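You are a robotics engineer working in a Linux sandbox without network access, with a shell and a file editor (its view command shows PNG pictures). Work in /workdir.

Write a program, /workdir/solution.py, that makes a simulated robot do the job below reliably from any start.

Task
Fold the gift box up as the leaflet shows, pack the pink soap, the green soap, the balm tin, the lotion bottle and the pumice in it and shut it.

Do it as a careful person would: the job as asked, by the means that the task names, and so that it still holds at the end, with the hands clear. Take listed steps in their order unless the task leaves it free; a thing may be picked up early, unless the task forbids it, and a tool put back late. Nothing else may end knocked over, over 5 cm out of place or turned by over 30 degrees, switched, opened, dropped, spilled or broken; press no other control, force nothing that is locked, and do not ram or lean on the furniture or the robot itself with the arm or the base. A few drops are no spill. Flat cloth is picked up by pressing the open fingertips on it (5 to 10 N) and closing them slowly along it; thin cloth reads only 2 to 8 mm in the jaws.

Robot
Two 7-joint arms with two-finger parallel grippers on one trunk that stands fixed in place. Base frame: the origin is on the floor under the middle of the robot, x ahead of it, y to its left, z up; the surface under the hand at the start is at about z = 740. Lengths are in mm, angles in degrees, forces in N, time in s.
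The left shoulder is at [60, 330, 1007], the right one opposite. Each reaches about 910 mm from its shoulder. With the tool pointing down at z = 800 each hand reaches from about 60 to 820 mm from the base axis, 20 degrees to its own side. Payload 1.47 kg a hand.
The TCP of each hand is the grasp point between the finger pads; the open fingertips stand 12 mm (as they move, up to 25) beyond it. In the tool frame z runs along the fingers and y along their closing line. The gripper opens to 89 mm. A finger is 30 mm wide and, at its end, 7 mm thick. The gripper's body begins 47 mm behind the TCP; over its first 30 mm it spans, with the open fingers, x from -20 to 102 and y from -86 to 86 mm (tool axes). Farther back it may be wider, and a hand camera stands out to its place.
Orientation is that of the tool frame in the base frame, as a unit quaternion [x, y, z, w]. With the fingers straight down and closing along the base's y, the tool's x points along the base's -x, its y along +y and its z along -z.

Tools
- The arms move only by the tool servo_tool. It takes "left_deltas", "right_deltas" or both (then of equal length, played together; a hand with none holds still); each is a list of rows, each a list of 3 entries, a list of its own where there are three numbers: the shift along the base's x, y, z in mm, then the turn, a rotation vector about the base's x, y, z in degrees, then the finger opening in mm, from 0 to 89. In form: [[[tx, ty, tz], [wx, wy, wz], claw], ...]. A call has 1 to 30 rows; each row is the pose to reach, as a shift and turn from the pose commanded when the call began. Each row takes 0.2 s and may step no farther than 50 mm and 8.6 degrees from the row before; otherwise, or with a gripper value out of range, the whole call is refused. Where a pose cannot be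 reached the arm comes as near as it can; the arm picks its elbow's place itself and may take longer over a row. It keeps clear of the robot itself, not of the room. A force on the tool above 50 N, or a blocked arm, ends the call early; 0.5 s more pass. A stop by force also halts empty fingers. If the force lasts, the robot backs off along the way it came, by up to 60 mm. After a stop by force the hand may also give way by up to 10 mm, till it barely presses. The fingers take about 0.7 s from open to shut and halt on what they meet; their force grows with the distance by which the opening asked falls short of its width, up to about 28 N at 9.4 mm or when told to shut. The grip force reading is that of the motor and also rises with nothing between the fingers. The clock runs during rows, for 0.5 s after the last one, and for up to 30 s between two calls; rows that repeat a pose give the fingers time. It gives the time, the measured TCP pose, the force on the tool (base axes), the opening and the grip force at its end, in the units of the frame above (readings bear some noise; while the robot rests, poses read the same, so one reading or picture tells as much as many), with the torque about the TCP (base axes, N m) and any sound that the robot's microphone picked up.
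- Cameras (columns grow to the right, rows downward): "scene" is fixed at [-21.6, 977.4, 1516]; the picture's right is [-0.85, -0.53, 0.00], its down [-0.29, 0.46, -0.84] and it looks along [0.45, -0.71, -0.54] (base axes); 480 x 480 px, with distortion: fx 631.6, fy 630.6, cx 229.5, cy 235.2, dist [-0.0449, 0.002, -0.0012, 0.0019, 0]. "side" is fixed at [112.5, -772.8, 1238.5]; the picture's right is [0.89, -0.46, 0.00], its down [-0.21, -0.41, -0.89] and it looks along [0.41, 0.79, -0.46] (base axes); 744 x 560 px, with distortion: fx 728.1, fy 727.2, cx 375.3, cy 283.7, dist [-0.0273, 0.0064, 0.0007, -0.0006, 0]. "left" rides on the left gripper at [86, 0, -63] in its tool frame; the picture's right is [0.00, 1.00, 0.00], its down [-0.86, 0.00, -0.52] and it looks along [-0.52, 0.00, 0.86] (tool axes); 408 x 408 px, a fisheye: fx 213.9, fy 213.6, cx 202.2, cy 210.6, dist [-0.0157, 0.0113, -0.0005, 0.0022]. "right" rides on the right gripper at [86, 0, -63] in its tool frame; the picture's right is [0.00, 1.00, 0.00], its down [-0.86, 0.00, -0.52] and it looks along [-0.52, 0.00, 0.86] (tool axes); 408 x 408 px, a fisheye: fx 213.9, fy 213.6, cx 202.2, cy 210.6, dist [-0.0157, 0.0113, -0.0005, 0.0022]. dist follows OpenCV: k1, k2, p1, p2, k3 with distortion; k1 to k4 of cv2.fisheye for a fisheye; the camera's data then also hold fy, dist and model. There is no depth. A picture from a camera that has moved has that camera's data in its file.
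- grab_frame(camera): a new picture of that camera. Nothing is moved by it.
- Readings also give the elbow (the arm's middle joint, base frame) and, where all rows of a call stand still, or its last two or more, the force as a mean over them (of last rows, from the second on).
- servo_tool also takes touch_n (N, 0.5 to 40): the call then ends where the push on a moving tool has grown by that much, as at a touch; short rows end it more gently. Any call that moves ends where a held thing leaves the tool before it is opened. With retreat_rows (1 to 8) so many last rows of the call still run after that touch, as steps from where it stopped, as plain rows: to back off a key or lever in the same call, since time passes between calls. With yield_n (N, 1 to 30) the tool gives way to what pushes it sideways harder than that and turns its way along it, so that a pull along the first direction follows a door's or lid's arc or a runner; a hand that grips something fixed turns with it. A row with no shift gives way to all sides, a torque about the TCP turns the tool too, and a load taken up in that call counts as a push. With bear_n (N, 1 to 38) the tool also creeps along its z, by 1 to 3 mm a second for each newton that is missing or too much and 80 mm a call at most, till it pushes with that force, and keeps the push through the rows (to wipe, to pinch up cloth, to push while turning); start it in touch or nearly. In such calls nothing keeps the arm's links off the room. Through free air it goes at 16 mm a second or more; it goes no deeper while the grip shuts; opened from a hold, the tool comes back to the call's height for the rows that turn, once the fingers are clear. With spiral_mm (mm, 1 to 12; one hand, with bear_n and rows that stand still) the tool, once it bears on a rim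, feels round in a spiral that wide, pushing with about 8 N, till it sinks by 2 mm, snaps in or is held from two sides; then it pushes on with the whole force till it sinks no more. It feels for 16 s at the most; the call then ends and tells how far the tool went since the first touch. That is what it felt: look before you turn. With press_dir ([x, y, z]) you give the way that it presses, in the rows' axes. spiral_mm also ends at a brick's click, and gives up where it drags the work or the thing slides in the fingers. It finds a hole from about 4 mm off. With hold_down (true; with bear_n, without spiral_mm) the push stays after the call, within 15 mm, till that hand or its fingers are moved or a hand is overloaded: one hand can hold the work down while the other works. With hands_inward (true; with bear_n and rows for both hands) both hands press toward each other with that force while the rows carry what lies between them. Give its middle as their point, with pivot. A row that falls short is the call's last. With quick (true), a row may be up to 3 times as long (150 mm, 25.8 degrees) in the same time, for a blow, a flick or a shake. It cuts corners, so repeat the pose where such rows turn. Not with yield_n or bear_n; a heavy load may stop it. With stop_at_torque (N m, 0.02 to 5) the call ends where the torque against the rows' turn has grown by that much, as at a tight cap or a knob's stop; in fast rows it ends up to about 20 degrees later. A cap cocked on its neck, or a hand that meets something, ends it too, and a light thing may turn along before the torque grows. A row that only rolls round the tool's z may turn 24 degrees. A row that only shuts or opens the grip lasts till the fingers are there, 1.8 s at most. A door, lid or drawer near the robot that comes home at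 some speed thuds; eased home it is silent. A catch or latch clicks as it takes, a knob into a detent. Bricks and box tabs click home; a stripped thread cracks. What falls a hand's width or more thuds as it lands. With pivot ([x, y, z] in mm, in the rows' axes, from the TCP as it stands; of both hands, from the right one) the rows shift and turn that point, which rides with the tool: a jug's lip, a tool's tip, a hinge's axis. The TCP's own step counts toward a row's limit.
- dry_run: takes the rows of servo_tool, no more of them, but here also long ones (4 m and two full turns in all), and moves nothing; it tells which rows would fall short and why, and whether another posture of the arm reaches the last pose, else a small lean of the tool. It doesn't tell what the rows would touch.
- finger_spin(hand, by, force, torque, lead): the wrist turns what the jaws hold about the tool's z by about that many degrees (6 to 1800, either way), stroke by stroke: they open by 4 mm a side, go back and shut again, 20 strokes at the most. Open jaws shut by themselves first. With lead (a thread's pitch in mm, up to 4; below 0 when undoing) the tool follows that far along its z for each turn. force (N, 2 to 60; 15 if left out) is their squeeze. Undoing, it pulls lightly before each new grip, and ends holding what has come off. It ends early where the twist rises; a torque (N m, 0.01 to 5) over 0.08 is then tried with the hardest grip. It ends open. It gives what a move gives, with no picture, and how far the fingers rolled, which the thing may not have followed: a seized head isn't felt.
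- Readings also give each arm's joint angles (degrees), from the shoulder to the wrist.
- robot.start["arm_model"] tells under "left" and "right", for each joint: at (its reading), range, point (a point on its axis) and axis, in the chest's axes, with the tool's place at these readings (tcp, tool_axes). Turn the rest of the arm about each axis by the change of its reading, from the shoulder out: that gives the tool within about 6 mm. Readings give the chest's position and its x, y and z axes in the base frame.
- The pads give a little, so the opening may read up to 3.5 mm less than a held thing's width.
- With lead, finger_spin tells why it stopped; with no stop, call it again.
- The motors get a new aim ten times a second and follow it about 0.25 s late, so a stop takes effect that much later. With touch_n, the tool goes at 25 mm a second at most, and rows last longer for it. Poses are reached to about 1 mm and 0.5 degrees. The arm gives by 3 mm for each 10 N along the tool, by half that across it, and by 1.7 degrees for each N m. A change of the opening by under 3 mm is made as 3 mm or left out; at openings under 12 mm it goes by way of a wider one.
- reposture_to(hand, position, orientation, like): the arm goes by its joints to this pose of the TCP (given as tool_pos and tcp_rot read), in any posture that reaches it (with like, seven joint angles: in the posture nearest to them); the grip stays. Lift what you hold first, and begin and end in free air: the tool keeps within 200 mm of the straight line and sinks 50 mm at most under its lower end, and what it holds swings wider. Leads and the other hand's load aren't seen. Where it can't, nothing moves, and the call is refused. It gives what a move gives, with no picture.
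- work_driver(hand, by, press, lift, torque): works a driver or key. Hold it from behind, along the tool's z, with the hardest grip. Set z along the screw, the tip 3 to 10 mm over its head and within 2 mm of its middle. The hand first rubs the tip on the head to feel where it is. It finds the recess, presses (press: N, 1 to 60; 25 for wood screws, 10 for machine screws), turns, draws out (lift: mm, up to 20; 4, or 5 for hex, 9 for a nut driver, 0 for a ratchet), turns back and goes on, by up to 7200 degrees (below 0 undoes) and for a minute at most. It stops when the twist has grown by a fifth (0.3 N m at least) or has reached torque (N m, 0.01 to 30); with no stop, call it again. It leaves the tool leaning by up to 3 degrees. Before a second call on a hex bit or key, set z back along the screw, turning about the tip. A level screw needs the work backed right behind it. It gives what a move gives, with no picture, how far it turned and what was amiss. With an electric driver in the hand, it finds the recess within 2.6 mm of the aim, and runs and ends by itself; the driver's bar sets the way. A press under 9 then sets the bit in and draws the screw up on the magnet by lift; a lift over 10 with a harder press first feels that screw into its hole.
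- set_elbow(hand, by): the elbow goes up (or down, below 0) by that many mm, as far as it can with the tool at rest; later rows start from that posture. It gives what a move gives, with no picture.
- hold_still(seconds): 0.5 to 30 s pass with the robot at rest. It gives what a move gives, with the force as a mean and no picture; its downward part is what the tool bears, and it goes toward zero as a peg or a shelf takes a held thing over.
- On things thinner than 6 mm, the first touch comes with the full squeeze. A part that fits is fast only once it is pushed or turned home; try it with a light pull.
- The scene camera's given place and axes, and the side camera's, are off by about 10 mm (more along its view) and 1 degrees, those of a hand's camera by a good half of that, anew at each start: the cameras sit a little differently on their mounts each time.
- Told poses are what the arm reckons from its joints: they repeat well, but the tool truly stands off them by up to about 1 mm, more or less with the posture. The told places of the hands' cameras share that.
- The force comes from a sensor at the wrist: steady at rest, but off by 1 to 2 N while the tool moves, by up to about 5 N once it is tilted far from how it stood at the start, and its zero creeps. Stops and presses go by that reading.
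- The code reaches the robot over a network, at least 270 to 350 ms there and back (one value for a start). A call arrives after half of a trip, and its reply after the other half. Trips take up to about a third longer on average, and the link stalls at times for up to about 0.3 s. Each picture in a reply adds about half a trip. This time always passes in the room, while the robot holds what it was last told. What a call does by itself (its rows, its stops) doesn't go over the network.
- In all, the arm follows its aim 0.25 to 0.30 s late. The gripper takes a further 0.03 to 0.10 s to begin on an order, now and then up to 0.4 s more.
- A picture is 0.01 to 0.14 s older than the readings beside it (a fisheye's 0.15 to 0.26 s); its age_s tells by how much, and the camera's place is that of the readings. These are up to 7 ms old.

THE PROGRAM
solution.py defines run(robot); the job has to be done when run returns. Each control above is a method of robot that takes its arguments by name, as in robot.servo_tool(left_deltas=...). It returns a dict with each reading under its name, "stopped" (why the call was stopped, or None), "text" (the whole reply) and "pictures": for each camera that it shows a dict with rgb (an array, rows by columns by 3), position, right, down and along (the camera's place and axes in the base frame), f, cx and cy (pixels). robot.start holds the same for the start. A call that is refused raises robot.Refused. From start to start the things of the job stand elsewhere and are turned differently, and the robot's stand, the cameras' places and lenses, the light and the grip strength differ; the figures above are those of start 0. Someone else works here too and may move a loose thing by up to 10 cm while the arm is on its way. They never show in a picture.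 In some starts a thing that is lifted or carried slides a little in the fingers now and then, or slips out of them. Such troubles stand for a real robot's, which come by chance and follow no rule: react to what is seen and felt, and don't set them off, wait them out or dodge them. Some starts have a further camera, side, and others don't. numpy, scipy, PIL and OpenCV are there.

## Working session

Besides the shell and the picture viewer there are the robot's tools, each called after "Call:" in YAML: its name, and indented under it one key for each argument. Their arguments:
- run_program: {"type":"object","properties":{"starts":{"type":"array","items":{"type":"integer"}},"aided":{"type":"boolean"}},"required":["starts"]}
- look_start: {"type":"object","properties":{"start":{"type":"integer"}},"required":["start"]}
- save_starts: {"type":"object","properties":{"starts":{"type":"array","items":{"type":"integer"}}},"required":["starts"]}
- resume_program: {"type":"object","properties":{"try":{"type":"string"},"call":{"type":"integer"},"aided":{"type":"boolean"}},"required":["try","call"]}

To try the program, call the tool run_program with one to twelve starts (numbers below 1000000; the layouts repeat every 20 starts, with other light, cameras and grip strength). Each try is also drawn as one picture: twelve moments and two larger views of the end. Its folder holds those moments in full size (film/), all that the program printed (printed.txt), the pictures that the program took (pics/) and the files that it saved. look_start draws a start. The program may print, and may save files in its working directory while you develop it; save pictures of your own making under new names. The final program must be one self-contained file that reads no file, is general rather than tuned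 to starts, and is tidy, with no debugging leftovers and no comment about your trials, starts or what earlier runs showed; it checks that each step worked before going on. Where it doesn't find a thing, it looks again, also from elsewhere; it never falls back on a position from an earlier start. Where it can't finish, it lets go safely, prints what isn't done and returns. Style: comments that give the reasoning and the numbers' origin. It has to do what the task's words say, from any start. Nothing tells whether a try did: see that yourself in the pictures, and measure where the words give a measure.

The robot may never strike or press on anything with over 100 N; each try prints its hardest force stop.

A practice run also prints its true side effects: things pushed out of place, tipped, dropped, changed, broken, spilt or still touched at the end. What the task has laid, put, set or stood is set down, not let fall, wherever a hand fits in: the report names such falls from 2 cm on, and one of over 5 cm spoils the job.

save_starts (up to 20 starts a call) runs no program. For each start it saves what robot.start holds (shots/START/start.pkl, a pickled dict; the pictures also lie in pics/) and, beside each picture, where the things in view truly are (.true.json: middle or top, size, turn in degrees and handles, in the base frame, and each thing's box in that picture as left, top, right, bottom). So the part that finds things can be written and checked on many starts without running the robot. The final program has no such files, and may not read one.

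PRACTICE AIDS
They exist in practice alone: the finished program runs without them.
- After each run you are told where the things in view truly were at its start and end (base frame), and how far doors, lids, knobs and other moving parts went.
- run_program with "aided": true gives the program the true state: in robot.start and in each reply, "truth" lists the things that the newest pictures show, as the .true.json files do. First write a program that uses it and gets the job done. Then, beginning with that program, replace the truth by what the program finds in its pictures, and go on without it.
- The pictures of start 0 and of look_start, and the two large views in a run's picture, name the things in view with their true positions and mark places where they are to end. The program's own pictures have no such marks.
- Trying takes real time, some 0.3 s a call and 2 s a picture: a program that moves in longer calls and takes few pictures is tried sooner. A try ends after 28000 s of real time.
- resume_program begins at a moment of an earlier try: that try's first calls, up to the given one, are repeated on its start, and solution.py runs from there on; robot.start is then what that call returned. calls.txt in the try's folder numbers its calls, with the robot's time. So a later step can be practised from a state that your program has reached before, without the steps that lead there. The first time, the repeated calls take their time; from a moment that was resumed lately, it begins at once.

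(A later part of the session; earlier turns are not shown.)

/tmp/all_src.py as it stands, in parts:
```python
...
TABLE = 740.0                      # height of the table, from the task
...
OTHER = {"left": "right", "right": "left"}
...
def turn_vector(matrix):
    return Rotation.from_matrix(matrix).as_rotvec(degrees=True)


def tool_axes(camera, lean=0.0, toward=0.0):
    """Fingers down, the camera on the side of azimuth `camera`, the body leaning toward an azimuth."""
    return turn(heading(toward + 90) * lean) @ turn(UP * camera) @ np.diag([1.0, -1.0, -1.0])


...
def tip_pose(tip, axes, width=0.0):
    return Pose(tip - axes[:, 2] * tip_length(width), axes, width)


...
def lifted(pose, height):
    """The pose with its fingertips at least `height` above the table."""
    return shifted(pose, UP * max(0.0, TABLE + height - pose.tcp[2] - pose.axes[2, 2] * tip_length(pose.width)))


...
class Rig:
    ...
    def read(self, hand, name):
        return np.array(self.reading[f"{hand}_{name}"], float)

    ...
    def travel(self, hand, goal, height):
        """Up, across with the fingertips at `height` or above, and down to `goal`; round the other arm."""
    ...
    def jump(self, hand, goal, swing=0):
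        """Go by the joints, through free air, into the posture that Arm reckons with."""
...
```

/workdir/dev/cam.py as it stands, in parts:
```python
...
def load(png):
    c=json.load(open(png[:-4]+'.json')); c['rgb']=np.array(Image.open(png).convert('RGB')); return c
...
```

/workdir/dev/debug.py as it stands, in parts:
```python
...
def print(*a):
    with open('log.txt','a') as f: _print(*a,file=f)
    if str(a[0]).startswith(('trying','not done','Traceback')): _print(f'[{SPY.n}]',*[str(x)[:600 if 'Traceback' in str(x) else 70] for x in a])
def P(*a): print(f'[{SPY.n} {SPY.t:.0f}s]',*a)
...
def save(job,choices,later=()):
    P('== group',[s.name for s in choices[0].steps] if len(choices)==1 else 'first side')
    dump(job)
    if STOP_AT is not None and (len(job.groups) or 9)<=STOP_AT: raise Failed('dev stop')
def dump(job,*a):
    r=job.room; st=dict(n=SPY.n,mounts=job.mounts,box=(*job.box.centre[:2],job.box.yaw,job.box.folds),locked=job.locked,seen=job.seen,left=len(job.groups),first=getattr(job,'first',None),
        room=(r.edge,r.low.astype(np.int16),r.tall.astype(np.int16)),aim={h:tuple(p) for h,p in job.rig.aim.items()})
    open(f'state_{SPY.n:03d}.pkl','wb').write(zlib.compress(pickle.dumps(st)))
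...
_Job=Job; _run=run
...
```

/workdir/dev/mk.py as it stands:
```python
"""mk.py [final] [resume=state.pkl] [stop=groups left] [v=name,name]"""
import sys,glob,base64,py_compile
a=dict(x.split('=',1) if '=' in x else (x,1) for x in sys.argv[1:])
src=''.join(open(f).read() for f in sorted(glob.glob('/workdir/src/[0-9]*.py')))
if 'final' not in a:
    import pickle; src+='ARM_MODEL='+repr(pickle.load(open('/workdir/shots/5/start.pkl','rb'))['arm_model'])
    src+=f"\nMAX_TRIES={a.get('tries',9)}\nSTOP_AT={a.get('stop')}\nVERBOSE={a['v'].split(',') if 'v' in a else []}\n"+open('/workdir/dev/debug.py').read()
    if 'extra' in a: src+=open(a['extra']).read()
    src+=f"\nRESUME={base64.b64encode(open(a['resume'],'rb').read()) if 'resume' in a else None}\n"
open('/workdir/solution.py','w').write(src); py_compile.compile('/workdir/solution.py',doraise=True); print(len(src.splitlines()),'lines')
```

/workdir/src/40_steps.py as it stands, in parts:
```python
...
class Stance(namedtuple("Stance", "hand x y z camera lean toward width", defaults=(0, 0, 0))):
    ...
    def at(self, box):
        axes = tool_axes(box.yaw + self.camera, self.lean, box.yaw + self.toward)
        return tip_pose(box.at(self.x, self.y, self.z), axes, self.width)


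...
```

```bash
cd /workdir; cat runs/054_start9/log.txt | cut -c1-250
```

```text
[163 365s] begin left tcp [461.6 372.6 932.3] elbow [  71.9  333.  1304. ] model [  72.1  333.  1304.4] 71 j [-12.7  -7.8  -0.6 131.6  16.6  60.7  68. ]
[163 365s] begin right tcp [461.3 110.3 932.8] elbow [ 165.  -232.1 1268. ] model [ 162.5 -231.9 1268.7] -129 j [ 42.1  18.7   2.4 102.   13.2  49.7 126.4]
[164 367s]   jump left 30 off 115
[169 378s]   hold l tip [-0.2 48.5  9.8] F [-0.9 -0.9 27.9] w 0.0 e135
[169 378s] held left tcp [478.7 248.  770.7] elbow [ 242.   451.  1209.2] model [ 236.8  321.  1246.3] 27 j [-44.8  40.4  52.3 116.1 -16.2  61.2  49.3]
[169 378s] held right tcp [461.3 110.3 932.8] elbow [ 165.  -232.1 1268. ] model [ 162.5 -231.9 1268.7] -129 j [ 42.1  18.7   2.4 102.   13.2  49.7 126.4]
[170 380s] way right tcp [447.7 116.8 929.7] elbow [ 163.1 -233.1 1269.1] model [ 158.2 -230.2 1269.7] -116 j [ 41.7  18.3   4.8 103.   11.3  49.1 113.3]
[171 381s] way right tcp [434.1 123.2 926.6] elbow [ 162.1 -232.  1269. ] model [ 154.2 -228.3 1270.5] -102 j [ 41.3  18.2   7.1 103.5   9.   49.2 100.7]
[172 382s] way right tcp [420.5 129.7 923.5] elbow [ 160.  -232.  1269.1] model [ 150.5 -226.3 1271. ] -88 j [ 41.   18.1   9.3 104.2   6.9  48.9  88.3]
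[173 384s] way right tcp [406.9 136.2 920.4] elbow [ 159.1 -231.  1270. ] model [ 147.  -224.  1271.2] -75 j [ 40.5  18.   11.7 105.    4.9  48.5  75.5]
[174 385s] way right tcp [393.4 142.7 917.3] elbow [ 157.9 -230.9 1270.1] model [ 143.7 -221.4 1271.3] -61 j [ 40.   18.   14.  105.6   2.8  48.5  62.9]
[175 386s] way right tcp [379.8 149.2 914.2] elbow [ 158.2 -229.  1269.2] model [ 140.6 -218.6 1271. ] -48 j [ 39.7  18.4  16.4 105.4   0.6  49.   50.5]
[176 388s] way right tcp [366.2 155.6 911.1] elbow [ 159.  -227.9 1269.2] model [ 137.6 -215.5 1270.6] -34 j [ 39.1  18.7  18.8 105.7  -1.5  49.1  37.5]
[177 389s] way right tcp [352.6 162.1 908. ] elbow [ 159.  -225.8 1266.9] model [ 134.8 -212.1 1269.9] -20 j [ 38.8  19.2  21.2 105.7  -3.9  49.3  25.1]
[178 390s] way right tcp [339.1 168.6 904.9] elbow [ 160.9 -222.9 1265.8] model [ 132.1 -208.4 1269. ] -7 j [ 38.3  20.   23.7 105.4  -6.   49.9  12.6]
[179 391s] way right tcp [325.5 175.1 901.8] elbow [ 162.1 -221.  1264.1] model [ 129.4 -204.3 1267.8] 7 j [ 37.8  20.7  26.3 105.2  -8.   50.4   0. ]
[180 393s] way right tcp [311.9 181.6 898.7] elbow [ 165.  -217.9 1261.9] model [ 126.8 -200.  1266.3] 21 j [ 37.5  21.9  28.7 104.5 -10.4  51.5 -12.4]
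[181 394s] way right tcp [298.3 188.1 895.6] elbow [ 169.1 -213.9 1258.9] model [ 124.2 -195.3 1264.6] 34 j [ 36.9  23.2  31.4 103.7 -12.6  52.4 -25.4]
[182 395s] way right tcp [284.7 194.5 892.5] elbow [ 171.9 -210.9 1255.8] model [ 121.6 -190.3 1262.6] 48 j [ 36.6  24.4  34.  103.  -15.   53.4 -37.7]
[183 397s] way right tcp [271.2 201.  889.4] elbow [ 175.9 -205.9 1250.8] model [ 118.9 -185.1 1260.3] 62 j [ 36.2  26.2  36.6 101.8 -17.3  54.9 -50.4]
[184 398s] way right tcp [257.6 207.5 886.3] elbow [ 179.9 -201.2 1247. ] model [ 116.2 -179.5 1257.6] 76 j [ 36.1  27.8  39.2 101.  -20.2  56.  -62.8]
   ~[185]  ['right hand out of reach, approached as far as the arm can: row 1 (row 1: the arm would meet the other arm; short by 5.0 mm and 5.0 degrees)']
[185 399s] stuck left tcp [478.7 248.  770.7] elbow [ 241.9  451.1 1208.8] model [ 236.8  321.  1246.3] 27 j [-44.7  40.4  52.3 116.1 -16.2  61.2  49.3]
[185 399s] stuck right tcp [255.3 209.7 885.5] elbow [ 181.  -200.9 1246. ] model [ 115.4 -178.9 1257.5] 78 j [ 36.1  28.1  39.6 100.9 -20.5  56.  -64.7]
[185 399s] end
```

```bash
cd /workdir; cat > dev/x2.py <<'EOF'
import re
OUT=[]
def dry(g,h,way,tag):
    rows=[[(p.tcp-g.aim[h].tcp).tolist(),turn_vector(p.axes@g.aim[h].axes.T).tolist(),0.] for p in way]
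    t=g.robot.r.dry_run(**{h+'_deltas':rows})['text']; m=re.search(r'row (\d+): ([^;]*)',t)
    k=int(m[1])-1 if m else None
    OUT.append(dict(tag=tag,k=k,why=m and m[2],way=[tuple(p) for p in way],other=tuple(g.aim[OTHER[h]]),elbow=g.read(OTHER[h],'elbow'),q=g.read(OTHER[h],'joint angles')))
    pickle.dump(OUT,open('probe.pkl','wb'))
def go_on(job):
    g,box=job.rig,job.box; G=job.groups[0]
    for place,swings in ((lifted(G.holder.at(box),62),(30,15,0)),(tip_pose(np.array([420,470,900.]),tool_axes(60)),(0,30))):
        g.travel('left',place,115)
        g.travel('right',tip_pose(np.array([340,20,900.]),tool_axes(-130)),115)
        for swing in swings:
            g.jump('left',g.aim['left'],swing); P(swing,g.read('left','joint angles'),g.read('left','elbow'))
            for z in (10,60,115,170):
                for cam in (-176,-90):
                    for a,b in (((260,80),(260,310)),((210,80),(210,310)),((300,150),(100,230))):
                        dry(g,'right',[tip_pose(np.array([*p,TABLE+z]),tool_axes(cam)) for p in np.linspace(a,b,30)],(swing,z,cam,a))
_Job.go_on=go_on
EOF
python3 dev/mk.py resume=runs/053_start9/state_163.pkl extra=dev/x2.py
```

```text
1722 lines
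```

Call:
resume_program:
  try: "053_start9"
  call: 163

```text
start 9: the program ran to its end; ended at 435 s after 129 calls; force stops 0; side effects: none; picture: runs/055_start9/film.png
truly, at the start (base frame, mm): gift box middle [348.0, 236.0, 741.0], turned -42.0 degrees; pink soap middle [302.0, -280.0, 759.0], turned -38.0 degrees; gift box inside top [349.0, 237.0, 743.0], turned -42.0 degrees; green soap middle [446.0, -290.0, 759.0], turned -38.0 degrees; balm tin middle [394.0, -357.0, 758.0], turned -38.0 degrees; lotion bottle middle [355.0, -220.0, 759.0], turned -38.0 degrees; pumice middle [408.0, -160.0, 759.0], turned -38.0 degrees; gift box fittings board middle [412.0, -252.0, 744.0], turned -38.0 degrees; gift box right front ear middle [370.0, 81.0, 741.0], turned to -0.0 degrees (shut 90.0, open 0.0); gift box right side middle [437.0, 155.0, 741.0], turned to 0.0 degrees (shut 90.0, open 0.0); gift box wall top middle [264.0, 143.0, 741.0], turned to -0.0 degrees (shut 90.0, open 0.0); gift box front wall middle [282.0, 163.0, 741.0], turned to -0.0 degrees (shut 90.0, open 0.0); gift box inner wall middle [245.0, 123.0, 741.0], turned to -0.0 degrees (shut 90.0, open 0.0); gift box right back ear middle [503.0, 227.0, 741.0], turned to 0.0 degrees (shut 90.0, open 0.0); gift box back wall middle [414.0, 309.0, 741.0], turned to -0.0 degrees (shut 90.0, open 0.0); gift box left front ear middle [192.0, 243.0, 741.0], turned to -0.0 degrees (shut 90.0, open 0.0)
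truly, at the end (base frame, mm): gift box middle [420.0, 238.0, 741.0], turned -86.0 degrees; pink soap middle [302.0, -280.0, 759.0], turned -38.0 degrees; gift box inside top [422.0, 238.0, 743.0], turned -86.0 degrees; green soap middle [446.0, -290.0, 759.0], turned -38.0 degrees; balm tin middle [394.0, -357.0, 758.0], turned -38.0 degrees; lotion bottle middle [355.0, -220.0, 759.0], turned -38.0 degrees; pumice middle [408.0, -160.0, 759.0], turned -38.0 degrees; gift box left side middle [413.0, 337.0, 765.0], turned to 82.4 degrees (shut 90.0, open 0.0); gift box right front ear middle [351.0, 161.0, 769.0], turned to 81.2 degrees (shut 90.0, open 0.0); gift box right side middle [428.0, 138.0, 765.0], turned to 82.1 degrees (shut 90.0, open 0.0); gift box left back ear middle [490.0, 316.0, 769.0], turned to 80.7 degrees (shut 90.0, open 0.0); gift box left front ear middle [343.0, 303.0, 769.0], turned to 85.7 degrees (shut 90.0, open 0.0); gift box right back ear middle [500.0, 170.0, 769.0], turned to 81.8 degrees (shut 90.0, open 0.0); gift box front wall middle [322.0, 231.0, 742.0], turned to 0.0 degrees (shut 90.0, open 0.0); gift box wall top middle [295.0, 229.0, 742.0], turned to -0.0 degrees (shut 90.0, open 0.0); gift box left lid wing middle [606.0, 362.0, 742.0], turned to 0.1 degrees (shut 90.0, open 0.0)
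truly, parts that move: gift box right front ear turns from 90 (shut) to 0 (open) degrees: -0 at the start, -0 to 81.2 on the way, 81.2 at the end; gift box right side turns from 90 (shut) to 0 (open) degrees: 0 at the start, 0 to 82.1 on the way, 82.1 at the end; gift box wall top turns from 90 (shut) to 0 (open) degrees: -0 at the start, -0 to -0 on the way, -0 at the end; gift box front wall turns from 90 (shut) to 0 (open) degrees: -0 at the start, -0 to -0 on the way, 0 at the end; gift box inner wall turns from 90 (shut) to 0 (open) degrees: -0 at the start, -0 to -0 on the way, -0 at the end; gift box right back ear turns from 90 (shut) to 0 (open) degrees: 0 at the start, 0 to 81.8 on the way, 81.8 at the end; gift box back wall turns from 90 (shut) to 0 (open) degrees: -0 at the start, -0 to -0 on the way, 0 at the end; gift box left front ear turns from 90 (shut) to 0 (open) degrees: -0 at the start, -0 to 85.7 on the way, 85.7 at the end
```

```bash
cd /workdir; cat runs/055_start9/log.txt | grep -v "~" | cut -c1-250; cat > /tmp/t.py <<'EOF'
exec(open('/workdir/dev/lib.py').read())
O=pickle.load(open('runs/055_start9/probe.pkl','rb'))
for i in range(0,len(O),6):
    print(O[i]['tag'][:2],O[i]['q'][:3],' | '.join((f"{o['way'][o['k']][0][0]:.0f},{o['way'][o['k']][0][1]:.0f} {o['why'][-9:]}" if o['k'] is not None else 'free') for o in O[i:i+6]))
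EOF
python3 /tmp/t.py
```

```text
[165 372s]   jump left 30 off 117
[166 374s] 30 [-46.9  33.5  55.6 115.1 -10.   67.4  47.2] [ 219.   436.9 1235.1]
[166 374s]   jump left 15 off 54
[167 384s] 15 [-30.8  25.1  37.  115.3   2.2  66.5  37.5] [ 215.   386.1 1255.1]
[167 384s]   jump left 0 off 64
[168 396s] 0 [  2.4  20.6   0.8 114.9  16.5  68.6  26.2] [ 212.  323. 1263.]
[170 410s]   jump left 0 off 13
[171 412s] 0 [-20.6 -13.   -0.6 138.1  -0.3  54.8  39.1] [  46.   325.1 1304. ]
[171 412s]   jump left 30 off 138
[172 425s] 30 [ 44.1 -27.5 -60.3 136.8 -27.6  60.6  61.1] [  11.   441.  1279.2]
[172 425s] end
(30, 10) [-46.9  33.5  55.6] 260,80 ot's body | 210,80 ot's body | 300,150 shoulder) | 260,270 other arm | 210,223 other arm | 169,202 ot's body
(30, 60) [-46.9  33.5  55.6] 260,80 ot's body | 210,80 ot's body | 300,150 shoulder) | 260,270 other arm | 210,231 other arm | 169,202 ot's body
(30, 115) [-46.9  33.5  55.6] 260,80 ot's body | 210,80 ot's body | 300,150 shoulder) | 260,302 other arm | 210,231 ot's body | 183,197 ot's body
(30, 170) [-46.9  33.5  55.6] 260,80 ot's body | 210,80 ot's body | 300,150 shoulder) | free | 210,223 ot's body | 190,194 ot's body
(15, 10) [-30.8  25.1  37. ] 260,80 ot's body | 210,80 ot's body | 300,150 shoulder) | 260,278 other arm | 210,215 other arm | 176,200 ot's body
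(15, 60) [-30.8  25.1  37. ] 260,80 ot's body | 210,80 ot's body | 300,150 shoulder) | 260,270 other arm | 210,215 other arm | 183,197 ot's body
(15, 115) [-30.8  25.1  37. ] 260,80 ot's body | 210,80 ot's body | 300,150 shoulder) | 260,270 other arm | 210,231 other arm | 183,197 ot's body
(15, 170) [-30.8  25.1  37. ] 260,80 ot's body | 210,80 ot's body | 300,150 shoulder) | free | 210,215 ot's body | 183,197 ot's body
(0, 10) [ 2.4 20.6  0.8] 260,80 ot's body | 210,80 ot's body | 300,150 shoulder) | free | 210,247 other arm | 169,202 ot's body
(0, 60) [ 2.4 20.6  0.8] 260,80 ot's body | 210,80 ot's body | 300,150 shoulder) | free | 210,223 other arm | 176,200 ot's body
(0, 115) [ 2.4 20.6  0.8] 260,80 ot's body | 210,80 ot's body | 300,150 shoulder) | free | 210,231 other arm | 176,200 ot's body
(0, 170) [ 2.4 20.6  0.8] 260,80 ot's body | 210,80 ot's body | 300,150 shoulder) | 260,278 other arm | 210,247 other arm | 176,200 ot's body
(0, 10) [-20.6 -13.   -0.6] 260,80 ot's body | 210,80 ot's body | 300,150 shoulder) | free | 210,231 other arm | 176,200 ot's body
(0, 60) [-20.6 -13.   -0.6] 260,80 ot's body | 210,80 ot's body | 300,150 shoulder) | free | 210,223 other arm | 162,205 other arm
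(0, 115) [-20.6 -13.   -0.6] 260,80 ot's body | 210,80 ot's body | 300,150 shoulder) | free | 210,262 other arm | 169,202 other arm
(0, 170) [-20.6 -13.   -0.6] 260,80 ot's body | 210,80 ot's body | 300,150 shoulder) | free | free | 169,202 ot's body
(30, 10) [ 44.1 -27.5 -60.3] 260,80 ot's body | 210,80 ot's body | 300,150 shoulder) | free | free | 114,224 ot's body
(30, 60) [ 44.1 -27.5 -60.3] 260,80 ot's body | 210,80 ot's body | 300,150 shoulder) | free | free | 114,224 other arm
(30, 115) [ 44.1 -27.5 -60.3] 260,80 ot's body | 210,80 ot's body | 300,150 shoulder) | free | free | 107,227 other arm
(30, 170) [ 44.1 -27.5 -60.3] 260,80 ot's body | 210,80 ot's body | 300,150 shoulder) | free | free | 114,224 other arm
```

```bash
cd /workdir; grep "~" runs/055_start9/log.txt | head -7 | cut -c1-400; cat > /tmp/t.py <<'EOF'
exec(open('/workdir/dev/lib.py').read())
O=pickle.load(open('runs/055_start9/probe.pkl','rb'))
print({o['why'] for o in O})
EOF
python3 /tmp/t.py; python3 -c "
from PIL import Image
import glob
f=sorted(glob.glob('/workdir/runs/055_start9/film/*.png')); a=[Image.open(x).convert('RGB') for x in (f[-1],'/workdir/runs/053_start9/film/11_402s.png','/workdir/start0/pics/000_side.png')]
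o=Image.new('RGB',(sum(i.width for i in a),max(i.height for i in a))); x=0
for i in a: o.paste(i,(x,0)); x+=i.width
o.save('/workdir/m.png')"
```

```text
{None, 'joint 7 at its end (1 is at the shoulder)', "the arm would meet the robot's body", 'the arm would meet the other arm'}
```

View /workdir/m.png

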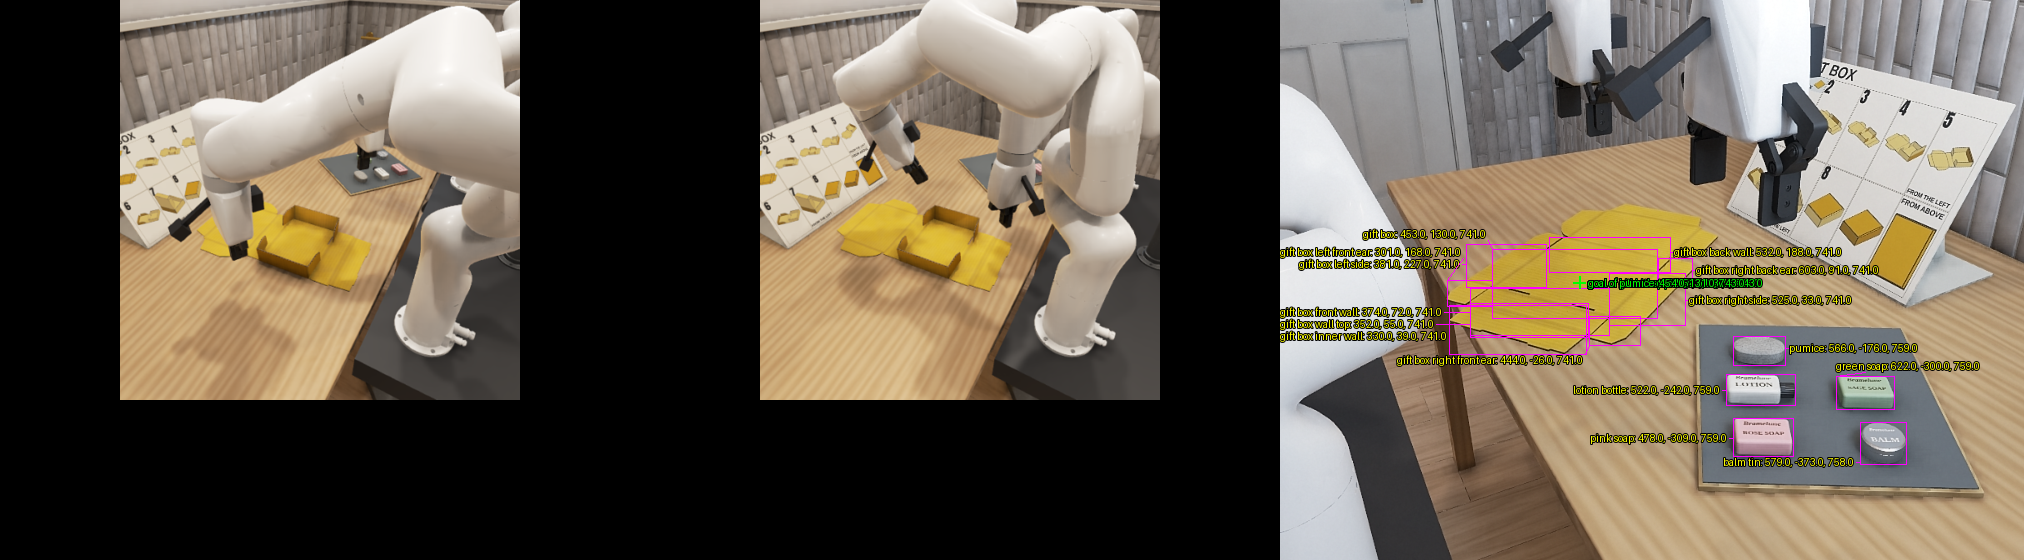

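```bash
cd /workdir; wc -l src/*.py; cat src/00_head.py src/10_geom.py
```

```text
   36 src/00_head.py
  146 src/10_geom.py
  220 src/20_vision.py
  125 src/25_room.py
  282 src/30_arms.py
  436 src/40_steps.py
   74 src/50_plan.py
  280 src/60_job.py
 1599 total
"""Fold the gift box as the leaflet shows, pack the five things in it and shut it.

One hand holds the blank down while a shut fingertip of the other lifts a
panel by its cut edge and folds it past upright, since card springs back by
about half.  The hand cameras calibrate themselves on the flat blank and then
follow the box by fitting a hinged model of it to its yellow outline, which
also tells how far each fold has stayed.

Lengths are in mm, angles in degrees, forces in N.  Box frame: origin on the
table under the middle of the floor, X toward the right side, Y toward the lid.
"""
import contextlib
import math
from collections import namedtuple
from functools import lru_cache

import cv2
import numpy as np
from scipy.optimize import least_squares
from scipy.spatial.transform import Rotation

TABLE = 740.0                      # height of the table, from the task
UP = np.array([0.0, 0.0, 1.0])
HANDS = ("left", "right")
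OTHER = {"left": "right", "right": "left"}
SIGN = {"left": -1, "right": 1}    # sign of X on that side of the box


class Upset(Exception):
    """A move went otherwise than planned: the hands must come up and look before anything is tried again."""


class Failed(Exception):
    """The job cannot be finished."""


# ---------------------------------------------------------------- geometry

def sind(a):
    return math.sin(math.radians(a))


def cosd(a):
    return math.cos(math.radians(a))


def wrap(a):
    return (a + 180) % 360 - 180


def heading(a):
    """Level unit vector at azimuth a."""
    return np.array([cosd(a), sind(a), 0.0])


def unit(v):
    return v / np.linalg.norm(v)


def azimuth(v):
    return math.degrees(math.atan2(v[1], v[0]))


def turn(vector):
    return Rotation.from_rotvec(np.asarray(vector, float), degrees=True).as_matrix()


def turn_vector(matrix):
    return Rotation.from_matrix(matrix).as_rotvec(degrees=True)


def tool_axes(camera, lean=0.0, toward=0.0):
    """Fingers down, the camera on the side of azimuth `camera`, the body leaning toward an azimuth."""
    return turn(heading(toward + 90) * lean) @ turn(UP * camera) @ np.diag([1.0, -1.0, -1.0])


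def split_axes(axes):
    """The reverse of tool_axes: the camera's azimuth, and the lean as a rotation vector."""
    body = -axes[:, 2]
    axis = np.cross(UP, body)
    size = np.linalg.norm(axis)
    lean = axis / size * math.degrees(math.atan2(size, body[2])) if size > 1e-9 else np.zeros(3)
    return azimuth((turn(-lean) @ axes)[:, 0]), lean


def both_ways(half):
    """An outline that is symmetric in X, from its right half."""
    return half + [(-x, y) for x, y in reversed(half)]


# The blank as measured in rectified pictures.  Each panel has its parent, a point of its crease,
# the azimuth in which it points away from that crease, and its outline, all lying flat.
CARD = 2.6
SIDE_X, WALL_Y, EAR_Y, WING_X = 96.5, 74.1, 70.6, 92.0
TOP_Y, INNER_Y, LID_Y, FLAP_Y = -121.8, -129.2, 122.1, 260.2
SIDE_LENGTH, INNER_EDGE, FLAP_LENGTH, WING_LENGTH = 48.0, -176.0, 39.5, 40.0
PANELS = {
    "floor": (None, (0, 0), 0, both_ways([(SIDE_X, -WALL_Y), (SIDE_X, WALL_Y)])),
    "front wall": ("floor", (0, -WALL_Y), -90, both_ways([(96.5, TOP_Y), (96.5, -WALL_Y)])),
    "wall top": ("front wall", (0, TOP_Y), -90, both_ways([(94, INNER_Y), (94, TOP_Y)])),
    "inner wall": ("wall top", (0, INNER_Y), -90, both_ways(
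        [(35, INNER_EDGE), (37, -179), (70, -179), (72, INNER_EDGE), (91.2, INNER_EDGE), (93.8, INNER_Y)])),
    "back wall": ("floor", (0, WALL_Y), 90, both_ways([(96.5, WALL_Y), (96.5, LID_Y)])),
    "lid": ("back wall", (0, LID_Y), 90, both_ways([(WING_X, LID_Y), (WING_X, FLAP_Y)])),
    "flap": ("lid", (0, FLAP_Y), 90, both_ways([(87.3, FLAP_Y), (75.6, FLAP_Y + FLAP_LENGTH)])),
}
for _side, _s in SIGN.items():
    for _name, _parent, (_x, _y), _out, _outline in (
            ("side", "floor", (SIDE_X, 0), 90 - 90 * _s,
             [(SIDE_X, -EAR_Y), (144.5, -EAR_Y), (144.5, EAR_Y), (SIDE_X, EAR_Y)]),
            ("front ear", _side + " side", (120, -EAR_Y), -90,
             [(99, -EAR_Y), (99, -131.5), (133, -131.5), (142.7, -112), (142.7, -EAR_Y)]),
            ("back ear", _side + " side", (120, EAR_Y), 90,
             [(99, EAR_Y), (99, 125.6), (133, 125.6), (142.7, 106), (142.7, EAR_Y)]),
            ("wing", "lid", (WING_X, 190), 90 - 90 * _s,
             [(WING_X, 127.3), (111, 136.5), (123.5, 154), (132, 174), (132, 238), (WING_X, 253.7)])):
        PANELS[f"{_side} {_name}"] = (_parent, (_s * _x, _y), _out, [(_s * x, y) for x, y in _outline])


def rim_samples(spacing=5.0):
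    """Points along all panel rims in the card's middle plane: panel number, place, outward direction."""
    rows = []
    for number, (_, _, _, outline) in enumerate(PANELS.values()):
        corners = np.array(outline, float)
        sense = np.sign(cv2.contourArea(corners.astype(np.float32), True))
        for a, b in zip(corners, np.roll(corners, -1, axis=0)):
            length = np.linalg.norm(b - a)
            out = sense * np.array([b[1] - a[1], a[0] - b[0]]) / length
            count = max(1, round(length / spacing))
            rows += [[number, *(a + (b - a) * i / count), CARD / 2, *out, 0, i > 0] for i in range(count)]
    rows = np.array(rows)
    return rows[:, 0].astype(int), rows[:, 1:4], rows[:, 4:7], rows[:, 7] > 0


RIM_PANEL, RIM_POINT, RIM_OUT, RIM_STRAIGHT = rim_samples()


@lru_cache(maxsize=64)
def panel_frames(angles):
    """For each panel, the rotation and the shift in the box frame that take it from flat to folded."""
    frames = {None: (np.eye(3), np.zeros(3))}
    for (name, (parent, crease, out, _)), angle in zip(PANELS.items(), angles):
        axes, shift = frames[parent]
        folded = axes @ turn(heading(out - 90) * angle)
        frames[name] = (folded, shift + (axes - folded) @ [*crease, CARD / 2])
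    return np.array([frames[name][0] for name in PANELS]), np.array([frames[name][1] for name in PANELS])


class Box:
    """Where the box lies on the table, and the angle of each of its creases."""

    def __init__(self, x, y, yaw, folds=None):
        self.centre, self.yaw = np.array([x, y, TABLE]), yaw
        self.X, self.Y = heading(yaw), heading(yaw + 90)
        self.basis = np.array([self.X, self.Y, UP]).T
        self.folds = {**dict.fromkeys(PANELS, 0.0), **(folds or {})}

    def at(self, x, y, z=0.0):
        return self.centre + self.basis @ [x, y, z]

    def local(self, point):
        return (point - self.centre) @ self.basis

    def toward(self, angle):
        return heading(self.yaw + angle)

    def moved(self, x, y, yaw):
        return Box(x, y, yaw, self.folds)

    def folded(self, folds):
        return Box(*self.centre[:2], self.yaw, {**self.folds, **folds})

    def frames(self):
        axes, shift = panel_frames(tuple(self.folds.values()))
        return self.basis @ axes, self.centre + shift @ self.basis.T

    def place(self, panel=RIM_PANEL, flat=RIM_POINT):
        """Where points of the flat blank are now; by default all the rim samples."""
        axes, shift = self.frames()
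        return np.einsum("nij,nj->ni", axes[panel], flat) + shift[panel]
```

```bash
cd /workdir; cat src/30_arms.py
```

```text
# ---------------------------------------------------------------- moving the arms

SHOULDER = {"left": np.array([60.0, 330.0, 1007.0]), "right": np.array([60.0, -330.0, 1007.0])}
# From the arm model: the two long links, and how far the wrist joint sits behind and beside the TCP.
UPPER_ARM, FOREARM, WRIST_BEHIND, WRIST_BESIDE = 297.7, 351.2, 247.0, 76.0
HALF_FINGER = 15.0
# Balls (x, y, z in the tool frame, and radius) that cover the gripper's body and its camera.
BODY_BALLS = [(0, s * y, z, r) for s in (-1, 1) for y, z, r in ((32, -72, 30), (26, -110, 36), (15, -145, 42))] + [
    (0, 0, -180, 42), (0, 0, -215, 42), (-45, 0, -115, 28), (94, 0, -77, 27), (60, 0, -100, 10)]

Pose = namedtuple("Pose", "tcp axes width")


def tip_length(width):
    """How far the fingertips stand beyond the TCP; they swing on an arc as they open."""
    return np.interp(width, [0, 30, 45, 60, 75, 89], [23.6, 24.3, 23.8, 22.4, 19.3, 14.4])


def tip_pose(tip, axes, width=0.0):
    return Pose(tip - axes[:, 2] * tip_length(width), axes, width)


def shifted(pose, by):
    return pose._replace(tcp=pose.tcp + by)


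def lifted(pose, height):
    """The pose with its fingertips at least `height` above the table."""
    return shifted(pose, UP * max(0.0, TABLE + height - pose.tcp[2] - pose.axes[2, 2] * tip_length(pose.width)))


class Arm:
    """How an arm stands at a pose, with its elbow where it was read, or else up and swung outward by `swing`."""

    def __init__(self, hand, pose, elbow=None, swing=0):
        shoulder, along = SHOULDER[hand], pose.axes[:, 2]
        wrist = neck = pose.tcp - WRIST_BEHIND * along
        for _ in range(2):
            span = np.linalg.norm(wrist - shoulder)
            out = (wrist - shoulder) / span
            bend = np.clip((UPPER_ARM ** 2 + span ** 2 - FOREARM ** 2) / (2 * UPPER_ARM * span), -1, 1)
            up, aside = unit(UP - out * out[2]), unit(np.array([out[1], -out[0], 0])) * SIGN[hand]
            self.elbow = elbow if elbow is not None else shoulder + UPPER_ARM * (
                out * bend + (up * cosd(swing) + aside * sind(swing)) * math.sqrt(1 - bend ** 2))
            ahead = unit(neck - self.elbow - along * ((neck - self.elbow) @ along))
            wrist = neck - WRIST_BESIDE * ahead
        span = np.linalg.norm(wrist - shoulder)
        # Reach to spare, short of a straight elbow and of one folded so far that the wrist meets the shoulder.
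        self.spare = min(UPPER_ARM + FOREARM - 12 - span, span - 148)
        # The last joint is at zero when the camera points away from the elbow.
        self.roll = math.degrees(math.atan2(ahead @ pose.axes[:, 1], ahead @ pose.axes[:, 0]))
        self.azimuth = azimuth(wrist - shoulder)

        half = pose.width / 2
        gripper = np.array([(0, s * y, z, r) for s in (-1, 1) for y, z, r in (
            (half + 3, 12, 16), (half + 5, -15, 17), (32 + 0.76 * half, -45, 20))] + BODY_BALLS, float)
        gripper[:, :3] = pose.tcp + gripper[:, :3] @ pose.axes.T
        across = np.cross(along, ahead)
        self.balls = np.vstack([gripper, [[*(wrist + k * across), 52] for k in (-45, 0, 45)],
                                [[*(end + (self.elbow - end) * k / 5), 58]
                                 for end in (wrist, shoulder) for k in range(1, 6)]])

    def gap(self, other):
        apart = np.linalg.norm(self.balls[:, None, :3] - other.balls[:, :3], axis=2)
        return (apart - self.balls[:, None, 3] - other.balls[:, 3]).min()

    def distance(self, points):
        return (np.linalg.norm(self.balls[:, None, :3] - points, axis=2) - self.balls[:, 3:]).min()

    def clearance(self, room):
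        return (room.clearance(self.balls[:, :3]) - self.balls[:, 3]).min()


def joint_angles(model, hand, pose, arm):
    """The angles at which the robot's own model of the arm stands as `arm` does."""
    chest, side = SHOULDER[hand] * UP, -SIGN[hand]

    def errors(angles):
        axes, shift, joints = np.eye(3), chest, []
        for point, axis, change in zip(np.array(model["point"]), np.array(model["axis"]), angles - model["at"]):
            joints.append(axes @ point + shift)
            axes = axes @ turn(unit(axis) * change)
            shift = joints[-1] - axes @ point
        askew = turn_vector(axes @ np.array(model["tool_axes"]).T @ pose.axes.T)
        return np.concatenate([axes @ model["tcp"] + shift - pose.tcp, 5 * askew, 0.1 * (joints[3] - arm.elbow)])

    guess = [-side * arm.azimuth, 20, 0, 90, 0, 70, np.clip(side * arm.roll, -170, 170)]
    return least_squares(errors, guess, bounds=np.array(model["range"]).T, max_nfev=40).x


class Rig:
    """The two arms: keeps the pose that each was last told, and cuts ways into rows."""

    def __init__(self, robot):
        self.robot, self.reading = robot, robot.start
        self.aim = {hand: self.measured(hand, min(89.0, robot.start[hand + "_width"])) for hand in HANDS}
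        self.room = self.holder = None
        self.heard = ""

    def read(self, hand, name):
        return np.array(self.reading[f"{hand}_{name}"], float)

    def measured(self, hand, width):
        return Pose(self.read(hand, "tool_pos"), Rotation.from_quat(self.read(hand, "tcp_rot")).as_matrix(), width)

    def take_over(self, hand):
        """After a stop, a press or a shortfall, rows count from the measured pose."""
        self.aim[hand] = self.measured(hand, self.aim[hand].width)

    def tip(self, hand):
        pose = self.measured(hand, self.aim[hand].width)
        return pose.tcp + pose.axes[:, 2] * tip_length(pose.width)

    def force(self, hand):
        return self.read(hand, "contact_force")

    def holds(self, hand):
        """Whether something keeps the jaws wider than they were told."""
        return self.read(hand, "width") > self.aim[hand].width + 1.2

    def arm(self, hand):
        return Arm(hand, self.aim[hand], self.read(hand, "elbow"))

    def rows(self, hand, way, step=40, angle=8):
        """Poses through `way`, turning the camera round the side on which the last joint stays in range."""
        rows, start = [], self.aim[hand]
        roll = -SIGN[hand] * self.read(hand, "joint angles")[6]
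        for goal in way:
            (camera, lean), (goal_camera, goal_lean) = split_axes(start.axes), split_axes(goal.axes)
            spin = wrap(goal_camera - camera)
            roll += spin - wrap(Arm(hand, goal).azimuth - Arm(hand, start).azimuth)
            if abs(roll) > 180 and abs(spin) > 20:
                spin, roll = spin - math.copysign(360, roll), wrap(roll)
            count = math.ceil(max(1, np.linalg.norm(goal.tcp - start.tcp) / step,
                                  math.hypot(spin, 1.1 * np.linalg.norm(goal_lean - lean)) / angle))
            rows += [Pose(start.tcp + (goal.tcp - start.tcp) * share,
                          turn(lean + (goal_lean - lean) * share) @ tool_axes(camera + spin * share), goal.width)
                     for share in np.arange(1, count + 1) / count]
            start = goal
        return rows

    def play(self, ways, step=40, angle=8, **options):
        """Move one hand or both through their ways.  Returns whether a touch ended the move."""
        rows = {hand: self.rows(hand, way, step, angle) for hand, way in ways.items()}
        length = max(map(len, rows.values()))
        rows = {hand: poses + poses[-1:] * (length - len(poses)) for hand, poses in rows.items()}
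        size = 20                                    # so many rows never add up to a half turn
        for first in range(0, length, size):
            self.reading = self.robot.servo_tool(**options, **{
                hand + "_deltas": [[(pose.tcp - self.aim[hand].tcp).tolist(),
                                    turn_vector(pose.axes @ self.aim[hand].axes.T).tolist(), float(pose.width)]
                                   for pose in poses[first:first + size]] for hand, poses in rows.items()})
            text, stopped = self.reading["text"], self.reading["stopped"]
            self.heard += " ".join(line for line in text.splitlines() if line.startswith("heard"))
            short = "out of reach" in text
            for hand, poses in rows.items():
                self.aim[hand] = poses[first:first + size][-1]
                if stopped or short or "bear_n" in options:
                    self.take_over(hand)
            if stopped and "touch_n" in options:
                return True
            if stopped or short:
                raise Upset(stopped or "a pose was out of reach")
        return False

    def go(self, hand, *way, **options):
        return self.play({hand: way}, **options)

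    def shift(self, hand, by, **options):
        return self.go(hand, shifted(self.aim[hand], by), **options)

    def grip(self, hand, width):
        self.go(hand, self.aim[hand]._replace(width=width))

    def bear(self, hand, force, direction, rows=8, **options):
        self.go(hand, *[self.aim[hand]] * rows, bear_n=force, press_dir=direction.tolist(), **options)

    def wait(self, seconds):
        self.reading = self.robot.hold_still(seconds=seconds)

    def rise(self, hand, height):
        """Straight up, which also ends a hold; the robot then counts rows from where it has come to."""
        self.take_over(hand)
        self.go(hand, shifted(self.aim[hand], UP * 8), lifted(shifted(self.aim[hand], UP * 8), height))
        self.take_over(hand)
        if self.holder == hand:
            self.holder = None

    def spare_along(self, hand, way):
        """The least room, in mm, that the arm has on this way: from the other arm, the things and its limits."""
        other, spare = self.arm(OTHER[hand]), []
        for pose in self.rows(hand, way):
            arm = Arm(hand, pose)
            spare += [arm.gap(other), arm.spare + 20] + ([arm.clearance(self.room) + 15] if self.room else [])
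        return min(spare)

    def parking(self, hand):
        """Out on the hand's own side, where the other arm never comes."""
        return tip_pose(np.array([380, -SIGN[hand] * 520, TABLE + 230]), tool_axes(-SIGN[hand] * 90))

    def travel(self, hand, goal, height):
        """Up, across with the fingertips at `height` or above, and down to `goal`; round the other arm."""
        first, last = lifted(self.aim[hand], height), lifted(goal, height)
        aside = lifted(self.parking(hand), height)._replace(width=first.width)
        detours = [[], [first._replace(axes=last.axes)], [last._replace(axes=first.axes)],
                   [aside._replace(axes=first.axes), aside._replace(axes=last.axes)]]
        best = (-np.inf, None)
        for detour in detours:
            way = [first, *detour, last] + self.descent(last, goal)
            best = max(best, (self.spare_along(hand, way), way), key=lambda pair: pair[0])
            if best[0] > 15:
                break
            if self.holder is None and self.make_way(OTHER[hand], height):
                return self.travel(hand, goal, height)
        if best[0] < -5:
            raise Upset(f"there is no clear way for the {hand} hand")
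        self.go(hand, *best[1])

    @staticmethod
    def descent(start, goal):
        """The last rows are short, so that the arm does not swing past the goal."""
        return [shifted(goal, UP * above) for above in (42, 20, 7, 0) if goal.tcp[2] + above < start.tcp[2] - 1]

    def approach(self, hand, goal):
        """Across at the present height and down to a goal that is near."""
        above = shifted(goal, UP * max(0, self.aim[hand].tcp[2] - goal.tcp[2]))
        self.go(hand, above, *self.descent(above, goal))

    def make_way(self, hand, height):
        """Take a free hand out to its parking place without turning it.  Returns whether it had to move."""
        pose, place = self.aim[hand], self.parking(hand).tcp
        if np.linalg.norm(pose.tcp[:2] - place[:2]) < 30:
            return False
        camera = split_axes(pose.axes)[0]
        roll = -SIGN[hand] * self.read(hand, "joint angles")[6]
        swing = wrap(azimuth(place - SHOULDER[hand]) - Arm(hand, pose).azimuth)
        camera += np.clip(roll - swing, -150, 150) - (roll - swing)
        self.go(hand, lifted(pose, height), lifted(Pose(place, tool_axes(camera), pose.width), height))
        return True

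    def jump(self, hand, goal, swing=0):
        """Go by the joints, through free air, into the posture that Arm reckons with."""
        like = joint_angles(self.robot.start["arm_model"][hand], hand, goal, Arm(hand, goal, swing=swing))
        try:
            self.reading = self.robot.reposture_to(hand=hand, position=goal.tcp.tolist(), like=like.tolist(),
                                                   orientation=Rotation.from_matrix(goal.axes).as_quat().tolist())
            self.take_over(hand)
        except self.robot.Refused:
            self.go(hand, goal._replace(width=self.aim[hand].width))

    def wandered(self, hand, swing=0):
        """The arm picks its elbow's place itself; this is how far that is from the one that Arm reckons with."""
        return np.linalg.norm(self.read(hand, "elbow") - Arm(hand, self.aim[hand], swing=swing).elbow)

    def straighten(self, hand):
        if self.wandered(hand) > 150:                # on so long a way the tool swings wide
            self.make_way(hand, 230)
        if self.wandered(hand) > 60:
            self.jump(hand, self.aim[hand])

    def elbow_out(self, hand):
        """Swing the elbow away from the other arm, as far as the last joint's travel allows."""
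        swing = max((swing for swing in (15, 30) if abs(Arm(hand, self.aim[hand], swing=swing).roll) < 155), default=0)
        if self.wandered(hand, swing) > 40:
            self.jump(hand, self.aim[hand], swing)

    def come_up(self, height):
        """Raise both hands, the holding one last.  One that the other arm hems in waits for it, or edges away."""
        waiting = sorted(HANDS, key=lambda hand: hand == self.holder)
        for attempt in range(6):
            hand = waiting.pop(0)
            try:
                if attempt > 2:
                    self.shift(hand, 30 * unit((self.tip(hand) - self.tip(OTHER[hand])) * [1, 1, 0]) + 5 * UP)
                self.rise(hand, height)
            except Upset:
                waiting.append(hand)
            if not waiting:
                return
        raise Failed("the hands cannot come up")
```

```bash
cd /workdir; cat src/50_plan.py
```

```text
# ---------------------------------------------------------------- where to work

def arm_spare(arm, room):
    """In mm; a degree of the last joint's travel, which ends at 175, counts for two."""
    return min(arm.spare, 2 * (160 - abs(arm.roll)), arm.clearance(room) - 8)


def spares(group, box, room):
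    """Everything that this group of steps could run short of with the box here, in mm."""
    yield room.clearance(box.place()).min() - 8
    holder = group.holder and Arm(group.holder.hand, group.holder.at(box))
    if holder:
        yield arm_spare(holder, room)
    for step in group.steps:
        for stance in step.stances:
            arm = Arm(stance.hand, stance.at(box))
            yield arm_spare(arm, room)
            if holder and stance.hand != group.holder.hand:
                yield 3 * (arm.gap(holder) - 5)
            if stance.z == 0:                            # the finger feels for the table there
                yield box.at(stance.x, stance.y)[0] - room.edge - 25
        yield Arm(step.hand, lifted(step.stances[0].at(box), HOVER)).spare + 8


def spare(group, box, room, floor=-np.inf):
    """The least of the spares; the count is cut short once that is under `floor`."""
    # The floor stays on the table, and well on it where nothing holds it; each hand stays on its own side.
    least = min(box.at(x, y)[0] for x in (-SIDE_X, SIDE_X) for y in (-WALL_Y, WALL_Y)) - room.edge
    least = min(least + (10 if group.holder else -30), 3 * (42 - abs(wrap(box.yaw + 78))))
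    for value in spares(group, box, room):
        least = min(least, value)
        if least < floor:
            break
    return least


def work_places(groups, box, room):
    """Poses for the box, the best first: room for as many of the next groups as can be, and the most of it."""
    rated = []
    for x in room.edge + np.arange(80, 321, 20):
        for y in range(60, 381, 20):
            for yaw in range(-108, -41, 11):
                trial, least, count = box.moved(x, y, yaw), 20, 0
                for group in groups:
                    value = spare(group, trial, room, 4 if count else -30)
                    if value >= 4 or not count:
                        least = min(least, value)
                    if value < 4:
                        break
                    count += 1
                    trial = trial.folded({name: angle for step in group.steps for name, angle in step.folds.items()})
                cost = np.linalg.norm(trial.centre - box.centre) / 30 + abs(yaw + 80) / 10
                rated.append((count + min(least, 20) / 10 - cost / 20, least, box.moved(x, y, yaw)))
    return [(least, place) for _, least, place in sorted(rated, key=lambda row: -row[0])]


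def drag_plan(box, goal, room):
    """The best way to drag the box to `goal` by a raised side: its spare, the jaws' stance and the box's poses."""
    start, end = np.array([*box.centre[:2], box.yaw]), np.array([*goal.centre[:2], box.yaw + wrap(goal.yaw - box.yaw)])
    allowed = min(room.clearance(box.place()).min() - 3, 8)
    plans = []
    for corner in (start, [*end[:2], start[2]], [*start[:2], end[2]]):
        way = [box.moved(*pose) for pose in (*np.linspace(start, corner, 7), *np.linspace(corner, end, 7))]
        clear = min(room.clearance(place.place()).min() for place in way) - allowed
        for side in (side for side in HANDS if box.folds[side + " side"] > 55):
            for stance in (Stance(hand, SIGN[side] * SIDE_X, 0, 22, camera) for hand in HANDS for camera in (-90, 90)):
                arms = [Arm(stance.hand, stance.at(place)) for place in way]
                if max(abs(np.diff([arm.roll for arm in arms]))) < 90:
                    least = min(clear + 3, *(arm_spare(arm, room) for arm in arms))
                    plans.append((min(least, 3) + 0.01 * min(least, 30) + (stance.hand == side) - len(plans) / 100,
                                  least, stance, way))
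    return max(plans, key=lambda plan: plan[0], default=(0, -np.inf, None, None))[1:]
```

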